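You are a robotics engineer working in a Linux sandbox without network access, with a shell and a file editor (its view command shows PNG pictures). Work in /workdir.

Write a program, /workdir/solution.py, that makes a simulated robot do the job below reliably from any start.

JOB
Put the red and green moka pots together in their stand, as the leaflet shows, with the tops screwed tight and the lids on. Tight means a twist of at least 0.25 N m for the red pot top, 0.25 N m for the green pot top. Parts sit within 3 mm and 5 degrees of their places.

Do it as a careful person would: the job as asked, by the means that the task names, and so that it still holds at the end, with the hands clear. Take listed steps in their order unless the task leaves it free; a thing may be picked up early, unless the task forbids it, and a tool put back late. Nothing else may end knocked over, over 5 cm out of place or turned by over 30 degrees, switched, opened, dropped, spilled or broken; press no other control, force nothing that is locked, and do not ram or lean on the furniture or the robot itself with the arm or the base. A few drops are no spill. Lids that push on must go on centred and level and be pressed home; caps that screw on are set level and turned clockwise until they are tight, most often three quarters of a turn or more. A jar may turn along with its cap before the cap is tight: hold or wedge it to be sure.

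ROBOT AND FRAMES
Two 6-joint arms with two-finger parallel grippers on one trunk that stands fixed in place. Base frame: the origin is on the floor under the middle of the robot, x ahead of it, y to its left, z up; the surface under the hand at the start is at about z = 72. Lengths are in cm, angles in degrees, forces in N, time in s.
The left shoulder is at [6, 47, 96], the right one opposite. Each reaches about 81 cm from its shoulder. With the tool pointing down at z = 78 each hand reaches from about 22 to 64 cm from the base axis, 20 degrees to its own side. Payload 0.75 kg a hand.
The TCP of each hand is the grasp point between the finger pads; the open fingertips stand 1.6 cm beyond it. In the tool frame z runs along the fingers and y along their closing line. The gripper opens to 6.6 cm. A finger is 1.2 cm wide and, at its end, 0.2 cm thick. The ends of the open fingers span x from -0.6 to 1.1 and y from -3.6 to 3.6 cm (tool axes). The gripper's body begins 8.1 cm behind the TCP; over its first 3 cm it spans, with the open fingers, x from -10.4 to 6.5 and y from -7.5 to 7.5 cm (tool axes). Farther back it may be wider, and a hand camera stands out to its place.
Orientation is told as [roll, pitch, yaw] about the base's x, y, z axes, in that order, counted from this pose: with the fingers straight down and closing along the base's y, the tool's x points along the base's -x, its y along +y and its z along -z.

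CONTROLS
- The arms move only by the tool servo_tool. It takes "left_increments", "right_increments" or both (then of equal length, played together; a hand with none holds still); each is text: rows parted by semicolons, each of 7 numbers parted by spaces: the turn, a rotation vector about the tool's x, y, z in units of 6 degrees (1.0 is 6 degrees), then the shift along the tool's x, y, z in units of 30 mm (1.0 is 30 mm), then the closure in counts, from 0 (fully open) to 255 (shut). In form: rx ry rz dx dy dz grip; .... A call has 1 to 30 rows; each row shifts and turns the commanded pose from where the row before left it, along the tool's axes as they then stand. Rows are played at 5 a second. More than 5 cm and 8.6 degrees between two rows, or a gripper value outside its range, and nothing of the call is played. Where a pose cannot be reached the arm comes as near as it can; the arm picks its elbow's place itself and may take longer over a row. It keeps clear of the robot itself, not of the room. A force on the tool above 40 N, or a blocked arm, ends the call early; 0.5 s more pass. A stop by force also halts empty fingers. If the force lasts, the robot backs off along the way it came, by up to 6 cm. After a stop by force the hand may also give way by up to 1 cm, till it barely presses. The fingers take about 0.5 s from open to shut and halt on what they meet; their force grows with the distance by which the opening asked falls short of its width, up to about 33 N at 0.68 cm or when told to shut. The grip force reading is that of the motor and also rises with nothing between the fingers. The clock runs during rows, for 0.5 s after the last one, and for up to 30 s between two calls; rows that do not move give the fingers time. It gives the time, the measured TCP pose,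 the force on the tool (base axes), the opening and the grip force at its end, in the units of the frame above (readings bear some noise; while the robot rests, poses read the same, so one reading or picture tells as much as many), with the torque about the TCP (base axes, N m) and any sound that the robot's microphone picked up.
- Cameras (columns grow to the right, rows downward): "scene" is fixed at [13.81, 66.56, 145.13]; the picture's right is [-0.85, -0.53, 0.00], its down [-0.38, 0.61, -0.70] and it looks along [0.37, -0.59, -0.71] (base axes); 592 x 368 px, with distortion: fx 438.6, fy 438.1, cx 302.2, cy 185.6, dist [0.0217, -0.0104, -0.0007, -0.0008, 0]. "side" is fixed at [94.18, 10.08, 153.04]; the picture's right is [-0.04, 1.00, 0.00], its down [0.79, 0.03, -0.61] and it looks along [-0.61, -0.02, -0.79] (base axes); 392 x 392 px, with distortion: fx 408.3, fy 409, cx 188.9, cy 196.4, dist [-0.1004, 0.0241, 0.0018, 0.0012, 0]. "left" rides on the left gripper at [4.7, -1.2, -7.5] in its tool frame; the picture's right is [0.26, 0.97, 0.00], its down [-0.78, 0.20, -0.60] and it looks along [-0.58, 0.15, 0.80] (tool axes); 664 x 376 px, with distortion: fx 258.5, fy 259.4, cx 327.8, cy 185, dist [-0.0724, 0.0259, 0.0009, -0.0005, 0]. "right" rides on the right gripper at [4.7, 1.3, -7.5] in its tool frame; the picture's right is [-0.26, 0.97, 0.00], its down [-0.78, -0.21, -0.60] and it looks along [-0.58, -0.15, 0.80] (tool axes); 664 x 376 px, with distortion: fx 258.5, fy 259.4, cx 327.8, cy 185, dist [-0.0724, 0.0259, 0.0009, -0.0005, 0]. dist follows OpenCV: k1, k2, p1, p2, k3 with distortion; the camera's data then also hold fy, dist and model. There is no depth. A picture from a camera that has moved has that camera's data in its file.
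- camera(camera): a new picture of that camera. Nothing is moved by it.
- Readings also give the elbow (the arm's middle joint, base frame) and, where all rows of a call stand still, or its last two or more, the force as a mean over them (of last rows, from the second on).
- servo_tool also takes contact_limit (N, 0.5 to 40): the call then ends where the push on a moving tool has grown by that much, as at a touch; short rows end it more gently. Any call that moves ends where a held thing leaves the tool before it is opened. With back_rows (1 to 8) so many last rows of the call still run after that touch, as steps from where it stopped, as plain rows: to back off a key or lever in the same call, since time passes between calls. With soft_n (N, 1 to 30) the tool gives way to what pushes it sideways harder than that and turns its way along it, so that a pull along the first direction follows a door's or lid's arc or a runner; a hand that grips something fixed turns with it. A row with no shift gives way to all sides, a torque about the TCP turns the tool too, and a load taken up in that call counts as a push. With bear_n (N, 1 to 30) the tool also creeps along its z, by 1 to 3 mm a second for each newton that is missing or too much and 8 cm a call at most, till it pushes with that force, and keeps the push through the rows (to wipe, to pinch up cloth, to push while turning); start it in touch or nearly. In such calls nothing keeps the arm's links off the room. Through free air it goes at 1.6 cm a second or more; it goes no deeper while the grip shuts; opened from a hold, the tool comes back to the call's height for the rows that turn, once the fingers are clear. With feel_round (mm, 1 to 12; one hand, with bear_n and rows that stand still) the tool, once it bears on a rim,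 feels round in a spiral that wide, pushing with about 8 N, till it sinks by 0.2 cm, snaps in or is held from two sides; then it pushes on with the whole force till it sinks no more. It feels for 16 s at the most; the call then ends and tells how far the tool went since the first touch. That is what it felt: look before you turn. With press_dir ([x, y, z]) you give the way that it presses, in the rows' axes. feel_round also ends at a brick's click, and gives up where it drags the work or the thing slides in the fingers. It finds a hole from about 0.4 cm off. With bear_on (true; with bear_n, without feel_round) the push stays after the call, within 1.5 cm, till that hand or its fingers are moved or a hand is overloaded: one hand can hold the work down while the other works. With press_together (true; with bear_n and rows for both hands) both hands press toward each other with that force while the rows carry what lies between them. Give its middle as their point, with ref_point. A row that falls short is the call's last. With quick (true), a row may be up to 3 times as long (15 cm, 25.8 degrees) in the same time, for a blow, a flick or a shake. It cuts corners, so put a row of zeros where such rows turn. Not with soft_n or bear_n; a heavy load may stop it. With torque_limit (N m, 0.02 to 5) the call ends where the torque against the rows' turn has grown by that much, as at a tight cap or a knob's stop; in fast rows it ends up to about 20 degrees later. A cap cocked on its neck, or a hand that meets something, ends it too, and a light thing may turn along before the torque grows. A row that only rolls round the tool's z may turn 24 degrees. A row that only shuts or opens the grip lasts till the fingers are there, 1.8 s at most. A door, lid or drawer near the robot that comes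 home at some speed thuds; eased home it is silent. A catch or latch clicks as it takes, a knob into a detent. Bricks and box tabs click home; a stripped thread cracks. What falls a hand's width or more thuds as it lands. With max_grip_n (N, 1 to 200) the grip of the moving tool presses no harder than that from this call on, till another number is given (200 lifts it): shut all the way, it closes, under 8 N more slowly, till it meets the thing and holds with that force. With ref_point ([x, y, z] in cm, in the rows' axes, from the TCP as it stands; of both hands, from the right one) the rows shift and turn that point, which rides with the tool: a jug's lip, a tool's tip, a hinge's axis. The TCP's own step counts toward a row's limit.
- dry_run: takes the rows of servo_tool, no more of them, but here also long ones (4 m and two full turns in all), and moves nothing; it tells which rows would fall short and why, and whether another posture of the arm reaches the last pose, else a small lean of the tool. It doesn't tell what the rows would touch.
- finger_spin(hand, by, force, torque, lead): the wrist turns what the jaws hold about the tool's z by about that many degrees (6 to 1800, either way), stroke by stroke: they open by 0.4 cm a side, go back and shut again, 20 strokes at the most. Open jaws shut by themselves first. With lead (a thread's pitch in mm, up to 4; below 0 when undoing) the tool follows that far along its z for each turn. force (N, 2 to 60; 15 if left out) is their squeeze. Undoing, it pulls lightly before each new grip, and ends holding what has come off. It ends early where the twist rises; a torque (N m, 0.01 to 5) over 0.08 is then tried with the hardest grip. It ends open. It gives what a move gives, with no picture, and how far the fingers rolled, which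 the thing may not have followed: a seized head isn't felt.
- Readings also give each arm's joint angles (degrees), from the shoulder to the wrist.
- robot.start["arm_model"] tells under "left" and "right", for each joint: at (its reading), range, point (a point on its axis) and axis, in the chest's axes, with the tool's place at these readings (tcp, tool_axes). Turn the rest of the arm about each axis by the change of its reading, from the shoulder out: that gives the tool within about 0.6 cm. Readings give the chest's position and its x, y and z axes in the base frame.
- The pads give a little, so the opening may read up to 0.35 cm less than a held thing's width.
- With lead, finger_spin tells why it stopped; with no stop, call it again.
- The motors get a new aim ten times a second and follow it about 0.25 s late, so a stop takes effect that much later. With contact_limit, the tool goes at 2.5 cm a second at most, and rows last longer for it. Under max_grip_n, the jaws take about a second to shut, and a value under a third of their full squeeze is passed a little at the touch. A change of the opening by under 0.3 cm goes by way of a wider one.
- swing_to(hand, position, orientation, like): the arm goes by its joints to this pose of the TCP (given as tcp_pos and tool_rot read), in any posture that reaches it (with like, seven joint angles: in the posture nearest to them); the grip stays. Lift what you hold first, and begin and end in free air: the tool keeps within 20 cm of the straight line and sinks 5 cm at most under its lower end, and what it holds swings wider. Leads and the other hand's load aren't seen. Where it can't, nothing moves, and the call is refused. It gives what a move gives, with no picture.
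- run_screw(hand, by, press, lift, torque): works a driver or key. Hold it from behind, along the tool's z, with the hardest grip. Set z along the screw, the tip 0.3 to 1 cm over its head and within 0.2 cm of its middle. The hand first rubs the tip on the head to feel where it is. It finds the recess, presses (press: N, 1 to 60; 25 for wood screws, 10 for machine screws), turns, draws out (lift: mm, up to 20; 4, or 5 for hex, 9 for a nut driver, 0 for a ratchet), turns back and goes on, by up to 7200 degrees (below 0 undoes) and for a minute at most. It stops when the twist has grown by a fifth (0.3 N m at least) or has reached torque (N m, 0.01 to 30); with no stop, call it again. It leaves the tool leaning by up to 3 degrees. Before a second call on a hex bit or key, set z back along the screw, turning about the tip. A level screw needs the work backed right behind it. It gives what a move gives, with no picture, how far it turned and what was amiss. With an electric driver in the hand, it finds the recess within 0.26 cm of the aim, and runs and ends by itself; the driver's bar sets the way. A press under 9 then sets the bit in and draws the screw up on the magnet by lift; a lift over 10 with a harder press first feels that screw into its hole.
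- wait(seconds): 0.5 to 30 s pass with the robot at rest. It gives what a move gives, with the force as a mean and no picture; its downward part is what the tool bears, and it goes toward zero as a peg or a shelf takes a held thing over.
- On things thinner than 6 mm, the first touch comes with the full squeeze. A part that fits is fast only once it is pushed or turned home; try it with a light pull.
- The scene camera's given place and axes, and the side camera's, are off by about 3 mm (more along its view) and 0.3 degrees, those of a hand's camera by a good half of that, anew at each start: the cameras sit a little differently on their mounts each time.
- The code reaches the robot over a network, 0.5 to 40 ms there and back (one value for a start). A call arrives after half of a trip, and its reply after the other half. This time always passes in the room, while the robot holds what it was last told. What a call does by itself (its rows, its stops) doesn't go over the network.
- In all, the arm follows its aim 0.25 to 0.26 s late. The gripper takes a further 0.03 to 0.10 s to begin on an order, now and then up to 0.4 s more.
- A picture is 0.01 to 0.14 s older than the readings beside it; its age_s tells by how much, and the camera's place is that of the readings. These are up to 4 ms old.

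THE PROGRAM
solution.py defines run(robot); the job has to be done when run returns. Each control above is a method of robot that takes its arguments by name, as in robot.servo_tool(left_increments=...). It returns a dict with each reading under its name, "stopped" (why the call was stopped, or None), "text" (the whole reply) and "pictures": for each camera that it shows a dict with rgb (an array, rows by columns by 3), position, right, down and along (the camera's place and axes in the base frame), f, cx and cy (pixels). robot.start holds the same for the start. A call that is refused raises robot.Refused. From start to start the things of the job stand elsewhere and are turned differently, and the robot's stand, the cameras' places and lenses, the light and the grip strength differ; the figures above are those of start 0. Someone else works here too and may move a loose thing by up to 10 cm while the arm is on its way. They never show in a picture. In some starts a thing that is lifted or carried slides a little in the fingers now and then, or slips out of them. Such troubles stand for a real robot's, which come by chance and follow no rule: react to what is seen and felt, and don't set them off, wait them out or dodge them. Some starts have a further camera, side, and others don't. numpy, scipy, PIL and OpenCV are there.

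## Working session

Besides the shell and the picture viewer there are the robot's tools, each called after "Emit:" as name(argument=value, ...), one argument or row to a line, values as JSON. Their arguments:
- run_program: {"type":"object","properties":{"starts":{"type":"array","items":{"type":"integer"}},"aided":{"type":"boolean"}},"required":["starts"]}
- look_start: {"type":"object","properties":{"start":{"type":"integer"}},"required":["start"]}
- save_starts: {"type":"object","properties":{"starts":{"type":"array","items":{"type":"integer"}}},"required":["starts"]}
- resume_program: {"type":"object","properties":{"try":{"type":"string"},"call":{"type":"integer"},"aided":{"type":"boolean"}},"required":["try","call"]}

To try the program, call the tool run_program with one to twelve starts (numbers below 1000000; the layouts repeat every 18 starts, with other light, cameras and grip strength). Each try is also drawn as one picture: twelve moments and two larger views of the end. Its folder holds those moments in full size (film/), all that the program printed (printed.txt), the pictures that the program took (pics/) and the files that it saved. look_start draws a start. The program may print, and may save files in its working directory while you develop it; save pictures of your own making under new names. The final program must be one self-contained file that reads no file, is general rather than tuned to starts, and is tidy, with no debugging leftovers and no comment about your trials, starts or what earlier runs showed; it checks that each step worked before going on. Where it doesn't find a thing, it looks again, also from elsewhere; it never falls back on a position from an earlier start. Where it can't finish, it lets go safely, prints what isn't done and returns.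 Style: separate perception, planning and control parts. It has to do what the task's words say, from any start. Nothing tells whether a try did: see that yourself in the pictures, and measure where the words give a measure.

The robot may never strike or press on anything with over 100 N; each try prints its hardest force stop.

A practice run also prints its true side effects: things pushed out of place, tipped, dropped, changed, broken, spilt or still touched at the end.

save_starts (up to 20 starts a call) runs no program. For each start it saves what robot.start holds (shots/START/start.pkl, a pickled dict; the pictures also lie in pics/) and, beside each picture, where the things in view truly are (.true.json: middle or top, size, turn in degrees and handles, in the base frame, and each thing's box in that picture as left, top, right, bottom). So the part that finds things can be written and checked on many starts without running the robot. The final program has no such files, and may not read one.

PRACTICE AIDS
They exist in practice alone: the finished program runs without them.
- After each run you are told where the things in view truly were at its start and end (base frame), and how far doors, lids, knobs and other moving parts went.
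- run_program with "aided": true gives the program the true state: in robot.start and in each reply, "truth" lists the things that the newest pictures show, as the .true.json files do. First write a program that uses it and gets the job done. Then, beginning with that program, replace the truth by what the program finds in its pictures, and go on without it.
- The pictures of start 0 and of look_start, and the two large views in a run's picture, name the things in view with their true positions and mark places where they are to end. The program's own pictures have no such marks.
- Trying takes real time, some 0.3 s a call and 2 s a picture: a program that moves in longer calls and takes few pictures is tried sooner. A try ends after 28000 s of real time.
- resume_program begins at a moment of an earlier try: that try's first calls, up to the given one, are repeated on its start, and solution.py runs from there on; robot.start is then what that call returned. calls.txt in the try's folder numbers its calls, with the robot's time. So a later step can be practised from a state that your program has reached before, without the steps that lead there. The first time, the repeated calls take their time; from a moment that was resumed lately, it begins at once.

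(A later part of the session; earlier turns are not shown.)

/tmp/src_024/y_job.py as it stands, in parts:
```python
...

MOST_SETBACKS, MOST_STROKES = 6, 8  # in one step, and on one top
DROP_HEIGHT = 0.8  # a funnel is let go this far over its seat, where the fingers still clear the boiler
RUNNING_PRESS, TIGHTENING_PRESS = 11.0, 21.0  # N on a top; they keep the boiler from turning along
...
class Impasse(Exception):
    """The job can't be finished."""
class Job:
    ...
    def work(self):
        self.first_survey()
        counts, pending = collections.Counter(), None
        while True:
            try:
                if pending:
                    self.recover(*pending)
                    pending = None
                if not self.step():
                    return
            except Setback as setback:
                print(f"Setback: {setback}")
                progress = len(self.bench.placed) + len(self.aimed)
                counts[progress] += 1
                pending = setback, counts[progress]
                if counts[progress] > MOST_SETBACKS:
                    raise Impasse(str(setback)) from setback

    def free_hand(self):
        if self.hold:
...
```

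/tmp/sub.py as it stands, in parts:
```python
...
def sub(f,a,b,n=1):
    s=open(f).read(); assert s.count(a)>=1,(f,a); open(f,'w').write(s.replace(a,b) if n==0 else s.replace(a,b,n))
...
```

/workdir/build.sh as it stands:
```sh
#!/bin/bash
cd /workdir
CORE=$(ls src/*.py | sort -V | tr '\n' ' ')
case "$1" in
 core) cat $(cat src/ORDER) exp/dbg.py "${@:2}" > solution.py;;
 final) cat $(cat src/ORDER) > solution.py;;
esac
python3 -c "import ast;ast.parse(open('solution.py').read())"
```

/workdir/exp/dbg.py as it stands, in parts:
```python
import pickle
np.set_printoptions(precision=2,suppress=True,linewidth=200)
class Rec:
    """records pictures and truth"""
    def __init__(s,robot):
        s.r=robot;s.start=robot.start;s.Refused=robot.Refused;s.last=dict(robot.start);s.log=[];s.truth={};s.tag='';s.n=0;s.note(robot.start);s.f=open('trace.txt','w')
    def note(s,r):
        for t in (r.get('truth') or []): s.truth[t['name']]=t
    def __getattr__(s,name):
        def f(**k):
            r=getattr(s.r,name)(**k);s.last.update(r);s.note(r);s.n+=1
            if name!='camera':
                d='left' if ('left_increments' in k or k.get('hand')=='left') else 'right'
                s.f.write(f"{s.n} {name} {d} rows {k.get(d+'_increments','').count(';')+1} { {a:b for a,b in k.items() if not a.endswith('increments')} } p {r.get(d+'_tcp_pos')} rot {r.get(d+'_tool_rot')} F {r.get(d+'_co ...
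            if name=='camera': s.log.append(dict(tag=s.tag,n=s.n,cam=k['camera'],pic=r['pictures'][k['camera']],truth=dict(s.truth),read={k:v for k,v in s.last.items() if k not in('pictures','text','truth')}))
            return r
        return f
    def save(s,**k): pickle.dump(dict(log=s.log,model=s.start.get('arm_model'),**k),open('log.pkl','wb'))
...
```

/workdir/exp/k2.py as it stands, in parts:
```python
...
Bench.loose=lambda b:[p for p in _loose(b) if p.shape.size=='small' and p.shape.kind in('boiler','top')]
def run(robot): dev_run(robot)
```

```bash
cd /workdir; sed -n 1262,1285p runs/025_start52/log.txt | cut -c1-220; echo; for n in 1508 2284 3077 4142; do sed -n $((n-10)),$((n+8))p runs/025_start39/log.txt | cut -c1-200; echo; done
```

```text
  [318 #4550] step/pick small top [41.63  5.16 73.35] d [-0.    0.02 -0.01] tilt [0.1 0.3] sup 0.89 seen 1.00  | true [41.8  5.2 73.2] off [-0.21 -0.06  0.15] t0 y118.0
  settle True 2 [-0.12 -0.01 -4.42] [ 0.5   0.53 -0.1 ]
  sink left -0.00 13 [ 0.01 -0.14] p [41.66  5.27 78.95] F [-6.0, 7.1, 3.6] M [0.23, 0.17, -0.04] w 6.58 0.1
  grip (0.0, 30) p [41.58  5.17 78.94] F [-3.4, 4.3, 5.4] M [0.18, -0.02, 0.03] w 5.15 33.1 
  [319 #4568] measure_hold/measure_hold small top [41.65  5.11 73.35] d [ 0.01 -0.04 -0.  ] tilt [0.  0.1] sup 0.71 seen 0.67  | true [41.8  5.2 73.2] off [-0.2  -0.1   0.15] t0 y118.0
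    grasp [-0.12  0.02  5.59] [0.5 0. ]
  rise 2 [ 0.1  -0.12  0.67] 
== step at call 4570 t 3592 real 3993
  [320 #4572] measure_hold/measure_hold small top [41.78  5.58 76.04] d [0.43 0.05 0.03] tilt [-0.4  0.4] sup 0.14 seen 0.74 NONE | true [40.7  6.6 73.6] off [ 1.06 -1.02  2.44] t0 y119.0
    grasp [-0.12  0.02  5.59] [0.5 0. ]
  settle False 10 [-0.03 -0.02 -2.34] [ 0.68  0.56 -0.2 ]
  sink left -0.21 22 [ 0.69 -0.47] p [40.87  5.62 78.  ] F [-4.9, 7.6, 4.5] M [-0.3, -0.21, 0.0] w 0.55 33.2
!! SETBACK 1 the small top slipped out of the fingers | lost small top

== step at call 5219 t 4104 real 4523
pick small top left lean 0 yaw -64->-49 cost 0.0 spot None
  [374 #5221] step/pick small top [28.34  0.82 73.32] d [ 0.02  0.03 -0.02] tilt [-0.7  0.2] sup 0.79 seen 1.00  | true [27.9  0.4 73.2] off [0.4  0.46 0.12] t0 y-74.0
  settle True 3 [-0.06  0.12 -4.24] [0.55 0.28 0.09]
  sink left 0.07 12 [ 0.1  -0.06] p [28.19  0.87 79.  ] F [-0.8, 1.5, 2.4] M [0.27, 0.09, -0.01] w 6.6 0.0
  grip (0.0, 30) p [28.2   0.82 78.98] F [-4.1, 7.9, 3.4] M [-0.28, -0.05, -0.01] w 5.23 32.7 
  [375 #5239] measure_hold/measure_hold small top [28.32  0.79 73.34] d [-0.02 -0.03  0.01] tilt [-0.6  0.3] sup 0.64 seen 0.68  | true [27.9  0.4 73.2] off [0.38 0.43 0.14] t0 y-74.0
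    grasp [-0.07  0.1   5.64] [ 0.4 -0.5]
  rise 2 [ 0.05 -0.12  0.81] 
== step at call 5241 t 4122 real 4539
!! SETBACK 1 the small top slipped out of the fingers | lost small top
== step at call 5251 t 4140 real 4557
pick small top left lean 0 yaw -74->-49 cost 0.0 spot None
  [381 #5253] step/pick small top [28.72 -0.29 73.4 ] d [0.02 0.07 0.02] tilt [-0.3 -0.1] sup 0.81 seen 1.00  | true [28.4 -0.8 73.2] off [0.34 0.46 0.2 ] t0 y-76.0
  settle True 0 [-0.06 -0.06 -3.29] [-0.31 -0.25  0.08]
  sink left 0.03 10 [-0.05 -0.05] p [28.76 -0.31 79.03] F [1.3, -2.5, 2.9] M [0.22, 0.14, -0.01] w 6.58 0.1
  grip (0.0, 30) p [28.72 -0.33 79.01] F [-0.6, 1.2, 6.6] M [0.13, -0.18, -0.03] w 5.28 32.6 
  [382 #5266] measure_hold/measure_hold small top [28.75 -0.33 73.33] d [ 0.03 -0.04 -0.07] tilt [0.1 0.1] sup 0.60 seen 0.69  | true [28.4 -0.8 73.2] off [0.37 0.42 0.13] t0 y-76.0
    grasp [-0.    0.05  5.68] [ 0. -0.]

== step at call 7545 t 5901 real 6381
pick small top left lean 0 yaw -64->-49 cost 0.0 spot None
  [561 #7547] step/pick small top [28.31  0.67 73.35] d [ 0.01  0.   -0.02] tilt [-0.5  0.1] sup 0.79 seen 1.00  | true [28.   0.2 73.2] off [0.33 0.43 0.15] t0 y-52.0
  settle True 2 [ 0.   -0.03 -3.01] [-0.15  0.25  0.14]
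  sink left 0.01 11 [-0.01  0.15] p [28.28  0.49 78.96] F [1.2, -0.1, 2.0] M [-0.01, -0.03, -0.03] w 6.65 0.1
  grip (0.0, 30) p [28.29  0.5  78.94] F [0.3, -0.5, 6.4] M [0.12, -0.07, 0.03] w 5.21 32.4 
  [562 #7563] measure_hold/measure_hold small top [28.33  0.64 73.32] d [ 0.01 -0.02 -0.02] tilt [-0.5  0.5] sup 0.64 seen 0.68  | true [28.   0.2 73.2] off [0.34 0.4  0.12] t0 y-52.0
    grasp [0.15 0.09 5.62] [ 0.3 -0.2]
  rise 4 [-0.07  0.11  1.07] 
== step at call 7567 t 5918 real 6397
!! SETBACK 2 the small top slipped out of the fingers | lost small top
== step at call 7577 t 5937 real 6414
pick small top left lean 0 yaw -54->-49 cost 0.0 spot None
  [568 #7579] step/pick small top [28.2   0.59 73.39] d [0.02 0.01 0.01] tilt [-0.4  0. ] sup 0.81 seen 1.00  | true [27.9  0.1 73.2] off [0.34 0.47 0.19] t0 y-53.0
  settle True 0 [ 0.07  0.08 -3.24] [-0.08  0.03  0.23]
  sink left 0.03 8 [ 0.05 -0.09] p [28.14  0.64 79.02] F [0.5, -1.5, 3.2] M [0.24, 0.09, -0.06] w 6.61 0.1
  grip (0.0, 30) p [28.14  0.64 79.01] F [-0.4, 2.2, 6.9] M [0.08, -0.15, -0.01] w 5.28 33.5 
  [569 #7590] measure_hold/measure_hold small top [28.3   0.59 73.33] d [ 0.09 -0.   -0.06] tilt [-0.4  0.4] sup 0.63 seen 0.69  | true [27.9  0.1 73.2] off [0.43 0.46 0.13] t0 y-53.0
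    grasp [-0.14  0.1   5.69] [ 0.6 -0.1]

== step at call 9997 t 7790 real 8419
pick small top left lean 0 yaw -64->-49 cost 0.0 spot None
  [752 #9999] step/pick small top [28.36  0.72 73.35] d [ 0.02  0.03 -0.01] tilt [-0.6  0. ] sup 0.78 seen 1.00  | true [28.   0.2 73.2] off [0.37 0.48 0.15] t0 y-52.0
  settle True 0 [ 0.06 -0.06 -3.48] [-0.22 -0.2   0.34]
  sink left 0.02 9 [ 0.05 -0.11] p [28.27  0.77 78.97] F [-1.4, 3.7, 2.7] M [0.24, 0.09, -0.02] w 6.61 0.0
  grip (0.0, 30) p [28.26  0.75 78.93] F [-0.7, 1.0, 5.8] M [0.31, -0.07, -0.02] w 5.18 33.0 
  [753 #10011] measure_hold/measure_hold small top [28.39  0.69 73.35] d [ 0.03 -0.02 -0.01] tilt [-0.3  0.1] sup 0.61 seen 0.66  | true [28.   0.2 73.2] off [0.4  0.45 0.15] t0 y-52.0
    grasp [-0.14  0.08  5.59] [ 0.6 -0.2]
  rise 3 [-0.09  0.05  0.62] 
== step at call 10014 t 7804 real 8434
!! SETBACK 3 the small top slipped out of the fingers | lost small top
== step at call 10024 t 7822 real 8453
pick small top left lean 0 yaw -54->-49 cost 0.0 spot None
  [759 #10026] step/pick small top [28.41  0.38 73.37] d [ 0.01  0.02 -0.  ] tilt [-0.3  0.1] sup 0.78 seen 1.00  | true [28.  -0.1 73.2] off [0.37 0.47 0.17] t0 y-54.0
  settle True 0 [ 0.04 -0.12 -3.14] [-0.21  0.07  0.59]
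  sink left 0.04 10 [0.01 0.04] p [28.4   0.31 79.01] F [-3.2, 8.0, 1.5] M [0.22, 0.15, 0.0] w 6.59 0.0
  grip (0.0, 30) p [28.47  0.23 79.02] F [-6.9, 12.7, 1.6] M [-0.18, -0.14, 0.01] w 5.3 33.7 
  [760 #10039] measure_hold/measure_hold small top [28.48  0.32 73.36] d [ 0.08 -0.06 -0.  ] tilt [-0.1  0.2] sup 0.66 seen 0.70  | true [28.1 -0.1 73.2] off [0.34 0.41 0.16] t0 y-54.0
    grasp [0.07 0.08 5.65] [ 0.1 -0.1]

== step at call 13076 t 10166 real 11041
pick small top left lean 0 yaw -64->-49 cost 0.0 spot None
  [1007 #13078] step/pick small top [28.46  0.67 73.34] d [0.   0.01 0.01] tilt [-0.6 -0. ] sup 0.82 seen 1.00  | true [28.   0.2 73.2] off [0.42 0.47 0.14] t0 y-70.0
  settle True 1 [ 0.1  -0.   -3.19] [-0.24  0.    0.18]
  sink left -0.11 9 [ 0.02 -0.03] p [28.41  0.65 78.84] F [-0.4, 0.6, 2.8] M [0.14, 0.02, -0.01] w 6.64 0.1
  grip (0.0, 30) p [28.38  0.65 78.81] F [-5.0, 7.6, 4.6] M [-0.19, -0.2, 0.01] w 5.22 33.2 
  [1008 #13091] measure_hold/measure_hold small top [28.46  0.66 73.34] d [-0.01 -0.01 -0.  ] tilt [-0.2  0.3] sup 0.67 seen 0.67  | true [28.   0.2 73.2] off [0.41 0.46 0.14] t0 y-70.0
    grasp [-0.05  0.07  5.47] [ 0.6 -0.1]
  rise 5 [-0.19  0.28  0.85] 
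== step at call 13096 t 10181 real 11057
!! SETBACK 4 the small top slipped out of the fingers | lost small top
```

View /workdir/runs/025_start52/film.png

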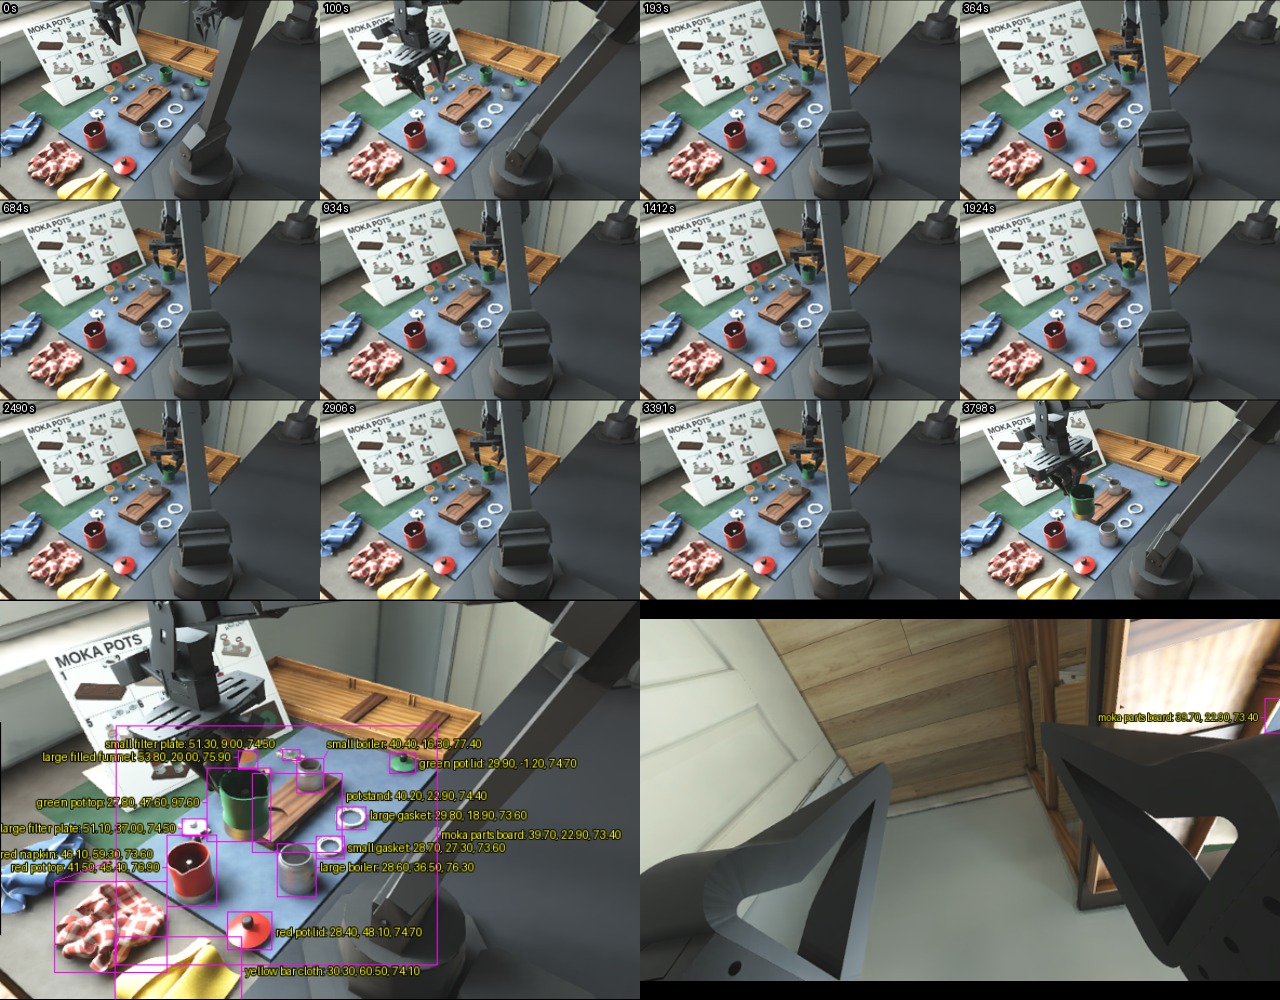

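```bash
cd /workdir && python3 - <<'E'
import sys;sys.path.insert(0,'exp')
from sub import *
sub('/workdir/exp/dbg.py',"            r=getattr(s.r,name)(**k);","            if time.time()-s.t0>s.limit or s.n>s.most: raise SystemError('dev limit')\n            r=getattr(s.r,name)(**k);")
sub('/workdir/exp/dbg.py',"import pickle\n","import pickle,time\n")
sub('/workdir/exp/dbg.py','''    """records pictures and truth"""\n''','''    """records pictures and truth"""\n    limit,most,t0=3000,1900,time.time()\n''')
sub('/workdir/src/y_job.py',"        while True:\n            try:","        for _ in range(MOST_STEPS):\n            try:")
sub('/workdir/src/y_job.py',"                    raise Impasse(str(setback)) from setback\n","                    raise Impasse(str(setback)) from setback\n        raise Impasse(\"the job makes no progress\")\n")
sub('/workdir/src/y_job.py',"MOST_SETBACKS, MOST_STROKES = 6, 8  # in one step, and on one top\n","MOST_STEPS, MOST_SETBACKS, MOST_STROKES = 90, 6, 8  # in the whole job, in one step and on one top\n")
sub('/workdir/exp/k2.py',"def run(robot)","Bench.is_due=lambda b,p:True\nRec.limit,Rec.most=800,600\ndef run(robot)")
E
cat exp/sub.py; git diff 2>/dev/null | head -1; grep -n "MOST_STEPS" src/y_job.py; grep -n "limit" exp/dbg.py
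sed -n 4568,4580p runs/025_start52/trace.txt >/dev/null; awk '$1>=4569 && $1<=4580' runs/025_start52/trace.txt | cut -c1-330; for n in 5241 7567 10014 13096; do echo; awk -v n=$n '$1>=n && $1<=n+4' runs/025_start39/trace.txt | cut -c1-330; done
```

```text
import os
os.chdir('/workdir')
def sub(f,a,b,n=1):
    s=open(f).read(); assert s.count(a)>=1,(f,a); open(f,'w').write(s.replace(a,b) if n==0 else s.replace(a,b,n))
def between(f,a,b,new):
    s=open(f).read(); i=s.index(a); j=s.index(b,i) if b else len(s); open(f,'w').write(s[:i]+new+s[j:])
5:MOST_STEPS, MOST_SETBACKS, MOST_STROKES = 90, 6, 8  # in the whole job, in one step and on one top
392:        for _ in range(MOST_STEPS):
5:    limit,most,t0=3000,1900,time.time()
12:            if time.time()-s.t0>s.limit or s.n>s.most: raise SystemError('dev limit')
4569 servo_tool left rows 1 {} p [41.73, 4.7, 78.85] rot [2.1, -0.5, -56.2] F [9.6, -12.4, -4.9] M [0.2, 0.04, -0.02] w 5.15 32.8 []
4570 servo_tool left rows 1 {} p [41.81, 4.69, 79.5] rot [2.3, -1.0, -55.9] F [11.9, -14.7, -5.9] M [-0.08, 0.02, 0.0] w 5.15 33.2 []
4571 servo_tool left rows 6 {} p [41.43, 5.23, 81.49] rot [2.3, -0.1, -55.9] F [11.1, -14.1, -4.1] M [-0.1, -0.14, -0.01] w 5.2 33.5 []
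4573 servo_tool left rows 5 {} p [41.47, 5.17, 80.99] rot [2.3, -0.8, -56.0] F [2.7, -4.5, 17.1] M [0.37, 0.41, 0.04] w 5.2 33.2 []
4574 servo_tool left rows 1 {} p [41.48, 5.17, 81.0] rot [2.3, -0.8, -56.0] F [-0.7, 2.3, 13.9] M [0.1, 0.09, 0.02] w 5.2 32.5 []
4575 servo_tool left rows 1 {} p [41.48, 5.16, 81.0] rot [2.3, -0.7, -56.0] F [-11.0, 13.0, 9.7] M [-0.1, -0.08, -0.01] w 5.2 33.6 []
4576 servo_tool left rows 1 {} p [41.46, 5.09, 80.98] rot [2.6, -0.7, -56.0] F [-5.2, 7.4, 11.6] M [0.18, 0.38, 0.0] w 5.2 33.3 []
4577 servo_tool left rows 1 {} p [41.46, 5.08, 80.98] rot [2.6, -0.7, -56.0] F [-7.8, 9.9, 9.4] M [0.08, 0.21, 0.0] w 5.2 33.1 []
4578 servo_tool left rows 1 {} p [41.54, 5.02, 81.03] rot [2.7, -0.9, -56.0] F [-11.2, 13.9, 8.0] M [-0.12, -0.08, 0.01] w 5.2 33.1 []
4579 servo_tool left rows 1 {} p [41.55, 5.01, 81.04] rot [2.7, -0.9, -56.0] F [-10.0, 14.5, 7.0] M [-0.14, -0.06, -0.03] w 5.2 33.5 []
4580 servo_tool left rows 1 {} p [41.58, 5.03, 81.03] rot [2.5, -0.9, -56.4] F [-7.5, 11.1, 6.3] M [0.05, -0.12, 0.0] w 5.2 33.0 []

5241 servo_tool left rows 1 {} p [27.92, 0.43, 79.82] rot [-4.2, -0.9, -63.2] F [1.2, -4.3, -6.3] M [-0.24, -0.12, 0.02] w 5.23 32.9 []
5242 servo_tool left rows 6 {} p [27.76, 0.9, 82.33] rot [-3.9, 0.0, -63.5] F [-1.4, 2.6, -0.2] M [-0.07, -0.12, -0.05] w 0.0 25.3 ['stopped in row 6 (left hand): the held thing left the tool; the commanded pose is now the measured one']
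5244 servo_tool left rows 24 {} p [26.17, 8.26, 93.42] rot [1.4, 16.3, -178.9] F [3.8, -9.7, -0.9] M [0.22, 0.12, 0.08] w 0.0 25.2 []

7567 servo_tool left rows 1 {} p [27.87, 0.33, 80.05] rot [-4.1, -0.1, -63.4] F [3.1, -5.2, -6.6] M [0.16, 0.02, -0.01] w 5.21 32.5 []
7568 servo_tool left rows 6 {} p [27.75, 0.43, 81.75] rot [-4.6, -0.2, -63.9] F [-0.9, 0.8, 0.1] M [-0.06, -0.1, -0.02] w 0.01 26.1 ['stopped in row 6 (left hand): the held thing left the tool; the commanded pose is now the measured one']
7570 servo_tool left rows 24 {} p [25.95, 7.96, 93.37] rot [1.5, 16.3, -179.2] F [4.2, -8.9, -0.5] M [0.22, 0.12, 0.09] w 0.01 26.1 []

10014 servo_tool left rows 1 {} p [27.82, 0.53, 79.58] rot [-4.1, 0.1, -63.3] F [3.9, -7.0, -5.7] M [-0.24, -0.04, 0.03] w 5.18 33.0 []
10015 servo_tool left rows 6 {} p [27.48, 0.56, 81.69] rot [-5.0, 0.1, -63.8] F [-1.2, 1.5, -0.1] M [-0.01, -0.07, 0.01] w 0.0 25.7 ['stopped in row 6 (left hand): the held thing left the tool; the commanded pose is now the measured one']
10017 servo_tool left rows 24 {} p [25.74, 7.82, 93.36] rot [1.5, 16.2, -179.2] F [3.5, -10.2, 0.2] M [0.21, 0.16, 0.1] w 0.0 25.8 []

13096 servo_tool left rows 1 {} p [27.83, 0.65, 79.69] rot [-4.1, 0.6, -63.7] F [-1.3, 0.6, -6.4] M [-0.23, -0.16, 0.0] w 5.21 32.5 []
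13097 servo_tool left rows 6 {} p [27.51, 0.34, 81.22] rot [-4.7, 0.2, -64.2] F [4.5, -7.4, -0.4] M [0.14, 0.06, 0.02] w 0.92 32.9 []
13099 servo_tool left rows 24 {} p [25.26, 7.7, 92.14] rot [1.1, 15.6, 180.0] F [4.1, -10.0, -1.5] M [0.23, 0.1, 0.14] w 0.92 33.0 []
```

```bash
cd /workdir && ./build.sh core exp/j1.py exp/k2.py; rm -rf runs/025_start36/pics runs/025_start38/pics runs/025_start39/pics
```

```text
(no output)
```

Emit:
run_program(
  starts=[36,52,39,38,40,41],
  aided=true,
)

```text
start 36: the program ran to its end; ended at 385 s after 341 calls; force stops 0; side effects: none; picture: runs/026_start36/film.png
truly, at the start (base frame, cm): pot stand middle [44.9, 9.1, 74.4], turned -90.0 degrees; large boiler middle [33.3, 22.7, 76.3], turned -90.0 degrees; large filled funnel middle [57.7, 32.9, 75.9], turned -165.0 degrees; large gasket middle [33.4, 4.5, 73.6], turned -90.0 degrees; large filter plate middle [55.8, 23.1, 74.5], turned -90.0 degrees; red pot lid middle [31.0, 32.5, 74.7], turned -89.0 degrees; small boiler middle [36.0, -4.4, 75.9], turned -176.0 degrees; small filled funnel middle [55.4, -13.8, 75.5], turned 5.0 degrees; small gasket middle [33.3, 13.5, 73.6], turned -90.0 degrees; small filter plate middle [55.9, -4.9, 74.5], turned -90.0 degrees; green pot lid middle [35.3, -14.2, 74.7], turned 121.0 degrees; red pot top middle [45.8, 30.1, 76.9], turned -180.0 degrees; green pot top middle [46.1, -11.9, 76.4], turned -180.0 degrees; moka parts board middle [44.4, 9.1, 73.4], turned -90.0 degrees; walnut divider middle [37.7, -32.5, 73.0], turned -90.0 degrees; walnut divider middle [55.0, -32.5, 73.0], turned -90.0 degrees
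truly, at the end (base frame, cm): pot stand middle [42.0, 9.5, 74.4], turned -90.0 degrees; large boiler middle [33.3, 22.7, 76.3], turned -90.0 degrees; large filled funnel middle [57.7, 32.9, 75.9], turned -165.0 degrees; large gasket middle [33.4, 4.5, 73.6], turned -90.0 degrees; large filter plate middle [55.8, 23.2, 74.5], turned -90.0 degrees; red pot lid middle [31.0, 32.5, 74.7], turned -89.0 degrees; small boiler middle [42.1, 3.6, 77.4], turned 140.0 degrees; small filled funnel middle [55.4, -13.7, 75.5], turned 5.0 degrees; small gasket middle [33.3, 13.5, 73.6], turned -90.0 degrees; small filter plate middle [55.9, -4.8, 74.5], turned -90.0 degrees; green pot lid middle [35.3, -14.2, 74.7], turned 120.0 degrees; red pot top middle [45.8, 30.1, 76.9], turned -180.0 degrees; green pot top middle [40.7, 4.4, 82.0], turned -31.0 degrees; moka parts board middle [44.3, 9.1, 73.4], turned -90.0 degrees; walnut divider middle [37.7, -32.5, 73.0], turned -90.0 degrees; moka leaflet middle [76.7, 9.1, 85.3], turned -80.0 degrees
Traceback (most recent call last):
  File "solution.py", line 2011, in dev_run
    try: _run(R)
         ~~~~^^^
  File "solution.py", line 1903, in run
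    task()
    ~~~~^^
  File "solution.py", line 1877, in work
    if not self.step():
           ~~~~~~~~~^^
  File "solution.py", line 1979, in step
    r=f(s,*a,**k)
  File "solution.py", line 1847, in step
    self.screw(tops[0])
    ~~~~~~~~~~^^^^^^^^^
  File "solution.py", line 2042, in screw
    raise KeyError('dev')
KeyError: 'dev'
calls 341 pics 52 t 385.0 real 411

start 52: the program ran to its end; ended at 342 s after 230 calls; force stops 0; side effects: none; picture: runs/026_start52/film.png
truly, at the start (base frame, cm): pot stand middle [40.2, 23.0, 74.4], turned -90.0 degrees; large boiler middle [28.6, 36.6, 76.3], turned -90.0 degrees; large filled funnel middle [53.8, 20.1, 75.9], turned 148.0 degrees; large gasket middle [29.8, 19.0, 73.6], turned -122.0 degrees; large filter plate middle [51.1, 37.0, 74.5], turned -90.0 degrees; red pot lid middle [28.4, 48.2, 74.7], turned 149.0 degrees; small boiler middle [30.2, 10.3, 75.9], turned -32.0 degrees; small filled funnel middle [54.1, 27.1, 75.5], turned -178.0 degrees; small gasket middle [28.6, 27.4, 73.6], turned -90.0 degrees; small filter plate middle [51.3, 9.0, 74.5], turned -90.0 degrees; green pot lid middle [29.8, -1.1, 74.7], turned -18.0 degrees; red pot top middle [41.5, 45.5, 76.9], turned 125.0 degrees; green pot top middle [42.7, 5.1, 76.4], turned 106.0 degrees; walnut divider middle [32.7, -17.5, 73.0], turned -90.0 degrees; walnut divider middle [50.0, -17.5, 73.0], turned -90.0 degrees; moka parts board middle [39.7, 23.0, 73.4], turned -90.0 degrees
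truly, at the end (base frame, cm): pot stand middle [40.2, 23.0, 74.4], turned -90.0 degrees; large boiler middle [28.6, 36.6, 76.3], turned -90.0 degrees; large filled funnel middle [53.8, 20.1, 75.9], turned 148.0 degrees; large gasket middle [29.8, 19.0, 73.6], turned -122.0 degrees; large filter plate middle [51.1, 37.0, 74.5], turned -90.0 degrees; red pot lid middle [28.4, 48.2, 74.7], turned 149.0 degrees; small boiler middle [40.3, 17.1, 77.4], turned -17.0 degrees; small filled funnel middle [54.1, 27.1, 75.5], turned -178.0 degrees; small gasket middle [28.6, 27.4, 73.6], turned -90.0 degrees; small filter plate middle [51.3, 9.0, 74.5], turned -90.0 degrees; green pot lid middle [29.8, -1.1, 74.7], turned -18.0 degrees; red pot top middle [41.5, 45.5, 76.9], turned 125.0 degrees; green pot top middle [45.1, 6.9, 75.4], turned 62.0 degrees; yellow bar cloth middle [30.3, 60.5, 74.1]; red napkin middle [46.1, 59.3, 73.6]; moka parts board middle [39.7, 23.0, 73.4], turned -90.0 degrees
Setback: the small top slipped out of the fingers
Stopped: the small top can't be found
Not done: the large boiler isn't in its place; the large funnel isn't in its place; the large gasket isn't in its place; the large plate isn't in its place; the large top isn't in its place; the large lid isn't in its place; the small funnel isn't in its place; the small gasket isn't in its place; the small plate isn't in its place; the small top isn't in its place; the small lid isn't in its place
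calls 230 pics 77 t 341.9 real 346

start 39: the program ran to its end; ended at 396 s after 363 calls; force stops 0; side effects: none; picture: runs/026_start39/film.png
truly, at the start (base frame, cm): pot stand middle [40.2, 12.5, 74.4], turned -89.0 degrees; large boiler middle [28.4, 26.0, 76.3], turned -89.0 degrees; large filled funnel middle [49.2, 8.0, 75.9], turned 37.0 degrees; large gasket middle [52.1, -8.7, 73.6], turned 132.0 degrees; large filter plate middle [50.9, 26.7, 74.5], turned -89.0 degrees; red pot lid middle [28.2, 35.3, 74.7], turned -89.0 degrees; small boiler middle [27.8, 4.9, 75.9], turned -59.0 degrees; small filled funnel middle [51.1, 17.7, 75.5], turned -89.0 degrees; small gasket middle [27.2, 13.4, 73.6], turned 28.0 degrees; small filter plate middle [51.5, -1.3, 74.5], turned -89.0 degrees; green pot lid middle [29.2, -10.7, 74.7], turned -89.0 degrees; red pot top middle [39.0, 32.2, 76.9], turned 0.0 degrees; green pot top middle [40.7, -5.9, 76.4], turned -116.0 degrees; moka parts board middle [39.7, 12.5, 73.4], turned -89.0 degrees; walnut divider middle [32.7, -27.5, 73.0], turned -90.0 degrees; moka leaflet middle [71.9, 7.4, 85.3], turned -92.0 degrees
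truly, at the end (base frame, cm): pot stand middle [40.1, 12.6, 74.4], turned -89.0 degrees; large boiler middle [28.4, 26.0, 76.3], turned -89.0 degrees; large filled funnel middle [49.2, 8.0, 75.9], turned 37.0 degrees; large gasket middle [52.1, -8.7, 73.6], turned 132.0 degrees; large filter plate middle [50.9, 26.7, 74.5], turned -89.0 degrees; red pot lid middle [28.2, 35.3, 74.7], turned -89.0 degrees; small boiler middle [40.2, 6.7, 77.4], turned -109.0 degrees; small filled funnel middle [51.1, 17.7, 75.5], turned -89.0 degrees; small gasket middle [27.2, 13.4, 73.6], turned 28.0 degrees; small filter plate middle [51.5, -1.3, 74.5], turned -89.0 degrees; green pot lid middle [29.1, -10.7, 74.7], turned -89.0 degrees; red pot top middle [39.0, 32.2, 76.9], turned 0.0 degrees; green pot top middle [39.4, 5.3, 82.0], turned 61.0 degrees; moka parts board middle [39.7, 12.5, 73.4], turned -89.0 degrees; moka leaflet middle [71.9, 7.4, 85.3], turned -92.0 degrees; walnut divider middle [32.7, -27.5, 73.0], turned -90.0 degrees
Traceback (most recent call last):
  File "solution.py", line 2011, in dev_run
    try: _run(R)
         ~~~~^^^
  File "solution.py", line 1903, in run
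    task()
    ~~~~^^
  File "solution.py", line 1877, in work
    if not self.step():
           ~~~~~~~~~^^
  File "solution.py", line 1979, in step
    r=f(s,*a,**k)
  File "solution.py", line 1847, in step
    self.screw(tops[0])
    ~~~~~~~~~~^^^^^^^^^
  File "solution.py", line 2042, in screw
    raise KeyError('dev')
KeyError: 'dev'
calls 363 pics 54 t 396.1 real 441

start 38: the program ran to its end; ended at 353 s after 316 calls; force stops 0; side effects: none; picture: runs/026_start38/film.png
truly, at the start (base frame, cm): pot stand middle [43.0, -2.2, 74.4], turned 87.0 degrees; large boiler middle [32.6, 12.9, 76.3], turned -91.0 degrees; large filled funnel middle [57.3, -7.9, 75.9], turned 125.0 degrees; large gasket middle [36.6, 21.9, 73.6], turned -100.0 degrees; large filter plate middle [55.1, 13.0, 74.5], turned -91.0 degrees; red pot lid middle [41.7, 14.0, 74.7], turned -177.0 degrees; small boiler middle [31.1, -10.5, 75.9], turned -55.0 degrees; small filled funnel middle [51.7, 0.6, 75.5], turned -69.0 degrees; small gasket middle [30.4, 3.5, 73.6], turned 92.0 degrees; small filter plate middle [54.9, -15.0, 74.5], turned -91.0 degrees; green pot lid middle [30.4, -22.0, 74.7], turned -173.0 degrees; red pot top middle [56.2, 20.6, 76.9], turned 172.0 degrees; green pot top middle [50.5, -24.0, 76.4], turned -17.0 degrees; moka parts board middle [43.5, -0.9, 73.4], turned -91.0 degrees; walnut divider middle [37.7, -42.5, 73.0], turned -90.0 degrees; yellow bar cloth middle [35.4, 35.4, 74.1]
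truly, at the end (base frame, cm): pot stand middle [39.8, -3.8, 74.4], turned 85.0 degrees; large boiler middle [32.6, 12.9, 76.3], turned -91.0 degrees; large filled funnel middle [57.3, -7.9, 75.9], turned 125.0 degrees; large gasket middle [36.6, 21.9, 73.6], turned -100.0 degrees; large filter plate middle [55.1, 13.0, 74.5], turned -91.0 degrees; red pot lid middle [41.7, 14.0, 74.7], turned -177.0 degrees; small boiler middle [40.4, 2.3, 77.4], turned -92.0 degrees; small filled funnel middle [51.7, 0.6, 75.5], turned -69.0 degrees; small gasket middle [30.4, 3.5, 73.6], turned 92.0 degrees; small filter plate middle [54.9, -15.0, 74.5], turned -91.0 degrees; green pot lid middle [30.4, -22.0, 74.7], turned -173.0 degrees; red pot top middle [56.2, 20.6, 76.9], turned 172.0 degrees; green pot top middle [41.8, 1.6, 82.0], turned 154.0 degrees; moka parts board middle [43.5, -0.9, 73.4], turned -91.0 degrees; walnut divider middle [37.7, -42.5, 73.0], turned -90.0 degrees; moka leaflet middle [75.4, -2.0, 85.3], turned -94.0 degrees
Traceback (most recent call last):
  File "solution.py", line 2011, in dev_run
    try: _run(R)
         ~~~~^^^
  File "solution.py", line 1903, in run
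    task()
    ~~~~^^
  File "solution.py", line 1877, in work
    if not self.step():
           ~~~~~~~~~^^
  File "solution.py", line 1979, in step
    r=f(s,*a,**k)
  File "solution.py", line 1847, in step
    self.screw(tops[0])
    ~~~~~~~~~~^^^^^^^^^
  File "solution.py", line 2042, in screw
    raise KeyError('dev')
KeyError: 'dev'
calls 316 pics 52 t 352.6 real 410

start 40: the program ran to its end; ended at 345 s after 320 calls; force stops 0; side effects: none; picture: runs/026_start40/film.png
truly, at the start (base frame, cm): pot stand middle [40.5, 12.0, 74.4], turned -90.0 degrees; large boiler middle [26.4, 24.0, 76.3], turned 20.0 degrees; large filled funnel middle [51.5, 7.0, 75.9], turned -90.0 degrees; large gasket middle [29.8, 8.5, 73.6], turned -139.0 degrees; large filter plate middle [51.5, 26.0, 74.5], turned -90.0 degrees; red pot lid middle [26.9, 34.2, 74.7], turned 154.0 degrees; small boiler middle [54.6, -8.4, 75.9], turned 177.0 degrees; small filled funnel middle [51.5, 17.0, 75.5], turned -90.0 degrees; small gasket middle [29.0, 16.5, 73.6], turned -90.0 degrees; small filter plate middle [51.5, -2.0, 74.5], turned -90.0 degrees; green pot lid middle [26.0, -9.7, 74.7], turned 115.0 degrees; red pot top middle [40.4, 30.0, 76.9], turned -13.0 degrees; green pot top middle [37.8, -5.5, 76.4], turned -9.0 degrees; moka parts board middle [40.0, 12.0, 73.4], turned -90.0 degrees; walnut divider middle [32.7, -27.5, 73.0], turned -90.0 degrees; walnut divider middle [50.0, -27.5, 73.0], turned -90.0 degrees
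truly, at the end (base frame, cm): pot stand middle [40.5, 12.0, 74.4], turned -90.0 degrees; large boiler middle [26.4, 24.0, 76.3], turned 20.0 degrees; large filled funnel middle [51.5, 7.0, 75.9], turned -90.0 degrees; large gasket middle [29.8, 8.5, 73.6], turned -139.0 degrees; large filter plate middle [51.5, 26.0, 74.5], turned -90.0 degrees; red pot lid middle [26.9, 34.2, 74.7], turned 154.0 degrees; small boiler middle [40.4, 6.1, 77.4], turned 134.0 degrees; small filled funnel middle [51.5, 17.0, 75.5], turned -90.0 degrees; small gasket middle [29.0, 16.5, 73.6], turned -90.0 degrees; small filter plate middle [51.5, -2.0, 74.5], turned -90.0 degrees; green pot lid middle [26.0, -9.7, 74.7], turned 115.0 degrees; red pot top middle [40.4, 30.1, 76.9], turned -13.0 degrees; green pot top middle [40.6, 4.5, 82.0], turned 96.0 degrees; moka parts board middle [40.0, 12.0, 73.4], turned -90.0 degrees; moka leaflet middle [70.5, 13.6, 85.3], turned -94.0 degrees; walnut divider middle [32.7, -27.5, 73.0], turned -90.0 degrees
Traceback (most recent call last):
  File "solution.py", line 2011, in dev_run
    try: _run(R)
         ~~~~^^^
  File "solution.py", line 1903, in run
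    task()
    ~~~~^^
  File "solution.py", line 1877, in work
    if not self.step():
           ~~~~~~~~~^^
  File "solution.py", line 1979, in step
    r=f(s,*a,**k)
  File "solution.py", line 1847, in step
    self.screw(tops[0])
    ~~~~~~~~~~^^^^^^^^^
  File "solution.py", line 2042, in screw
    raise KeyError('dev')
KeyError: 'dev'
calls 320 pics 50 t 345.1 real 417

start 41: the program ran to its end; ended at 355 s after 310 calls; force stops 0; side effects: none; picture: runs/026_start41/film.png
truly, at the start (base frame, cm): pot stand middle [45.5, 7.0, 74.4], turned -90.0 degrees; large boiler middle [31.4, 20.1, 76.3], turned 159.0 degrees; large filled funnel middle [55.9, -16.6, 75.9], turned 112.0 degrees; large gasket middle [34.0, 2.5, 73.6], turned -90.0 degrees; large filter plate middle [56.5, 21.0, 74.5], turned -90.0 degrees; red pot lid middle [34.1, 32.3, 74.7], turned 124.0 degrees; small boiler middle [34.0, -6.7, 75.9], turned -90.0 degrees; small filled funnel middle [59.1, 13.6, 75.5], turned 97.0 degrees; small gasket middle [36.1, 9.9, 73.6], turned 104.0 degrees; small filter plate middle [56.5, -7.0, 74.5], turned -90.0 degrees; green pot lid middle [34.0, -16.0, 74.7], turned -90.0 degrees; red pot top middle [51.9, 30.2, 76.9], turned -45.0 degrees; green pot top middle [45.0, -11.7, 76.4], turned 77.0 degrees; walnut divider middle [37.7, -32.5, 73.0], turned -90.0 degrees; moka parts board middle [45.0, 7.0, 73.4], turned -90.0 degrees; walnut divider middle [55.0, -32.5, 73.0], turned -90.0 degrees
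truly, at the end (base frame, cm): pot stand middle [43.8, 9.9, 74.4], turned -90.0 degrees; large boiler middle [31.4, 20.1, 76.3], turned 159.0 degrees; large filled funnel middle [55.9, -16.6, 75.9], turned 112.0 degrees; large gasket middle [34.0, 2.5, 73.6], turned -90.0 degrees; large filter plate middle [56.5, 21.0, 74.5], turned -90.0 degrees; red pot lid middle [34.1, 32.3, 74.7], turned 124.0 degrees; small boiler middle [43.8, 3.8, 77.4], turned -126.0 degrees; small filled funnel middle [59.1, 13.6, 75.5], turned 97.0 degrees; small gasket middle [36.1, 9.9, 73.6], turned 104.0 degrees; small filter plate middle [56.5, -7.0, 74.5], turned -90.0 degrees; green pot lid middle [34.0, -16.0, 74.7], turned -90.0 degrees; red pot top middle [51.9, 30.2, 76.9], turned -45.0 degrees; green pot top middle [45.3, 4.3, 82.0], turned -163.0 degrees; moka parts board middle [45.0, 7.0, 73.4], turned -90.0 degrees; moka leaflet middle [74.9, 4.8, 85.3], turned -84.0 degrees; walnut divider middle [37.7, -32.5, 73.0], turned -90.0 degrees
Traceback (most recent call last):
  File "solution.py", line 2011, in dev_run
    try: _run(R)
         ~~~~^^^
  File "solution.py", line 1903, in run
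    task()
    ~~~~^^
  File "solution.py", line 1877, in work
    if not self.step():
           ~~~~~~~~~^^
  File "solution.py", line 1979, in step
    r=f(s,*a,**k)
  File "solution.py", line 1847, in step
    self.screw(tops[0])
    ~~~~~~~~~~^^^^^^^^^
  File "solution.py", line 2042, in screw
    raise KeyError('dev')
KeyError: 'dev'
calls 310 pics 49 t 354.6 real 420
```

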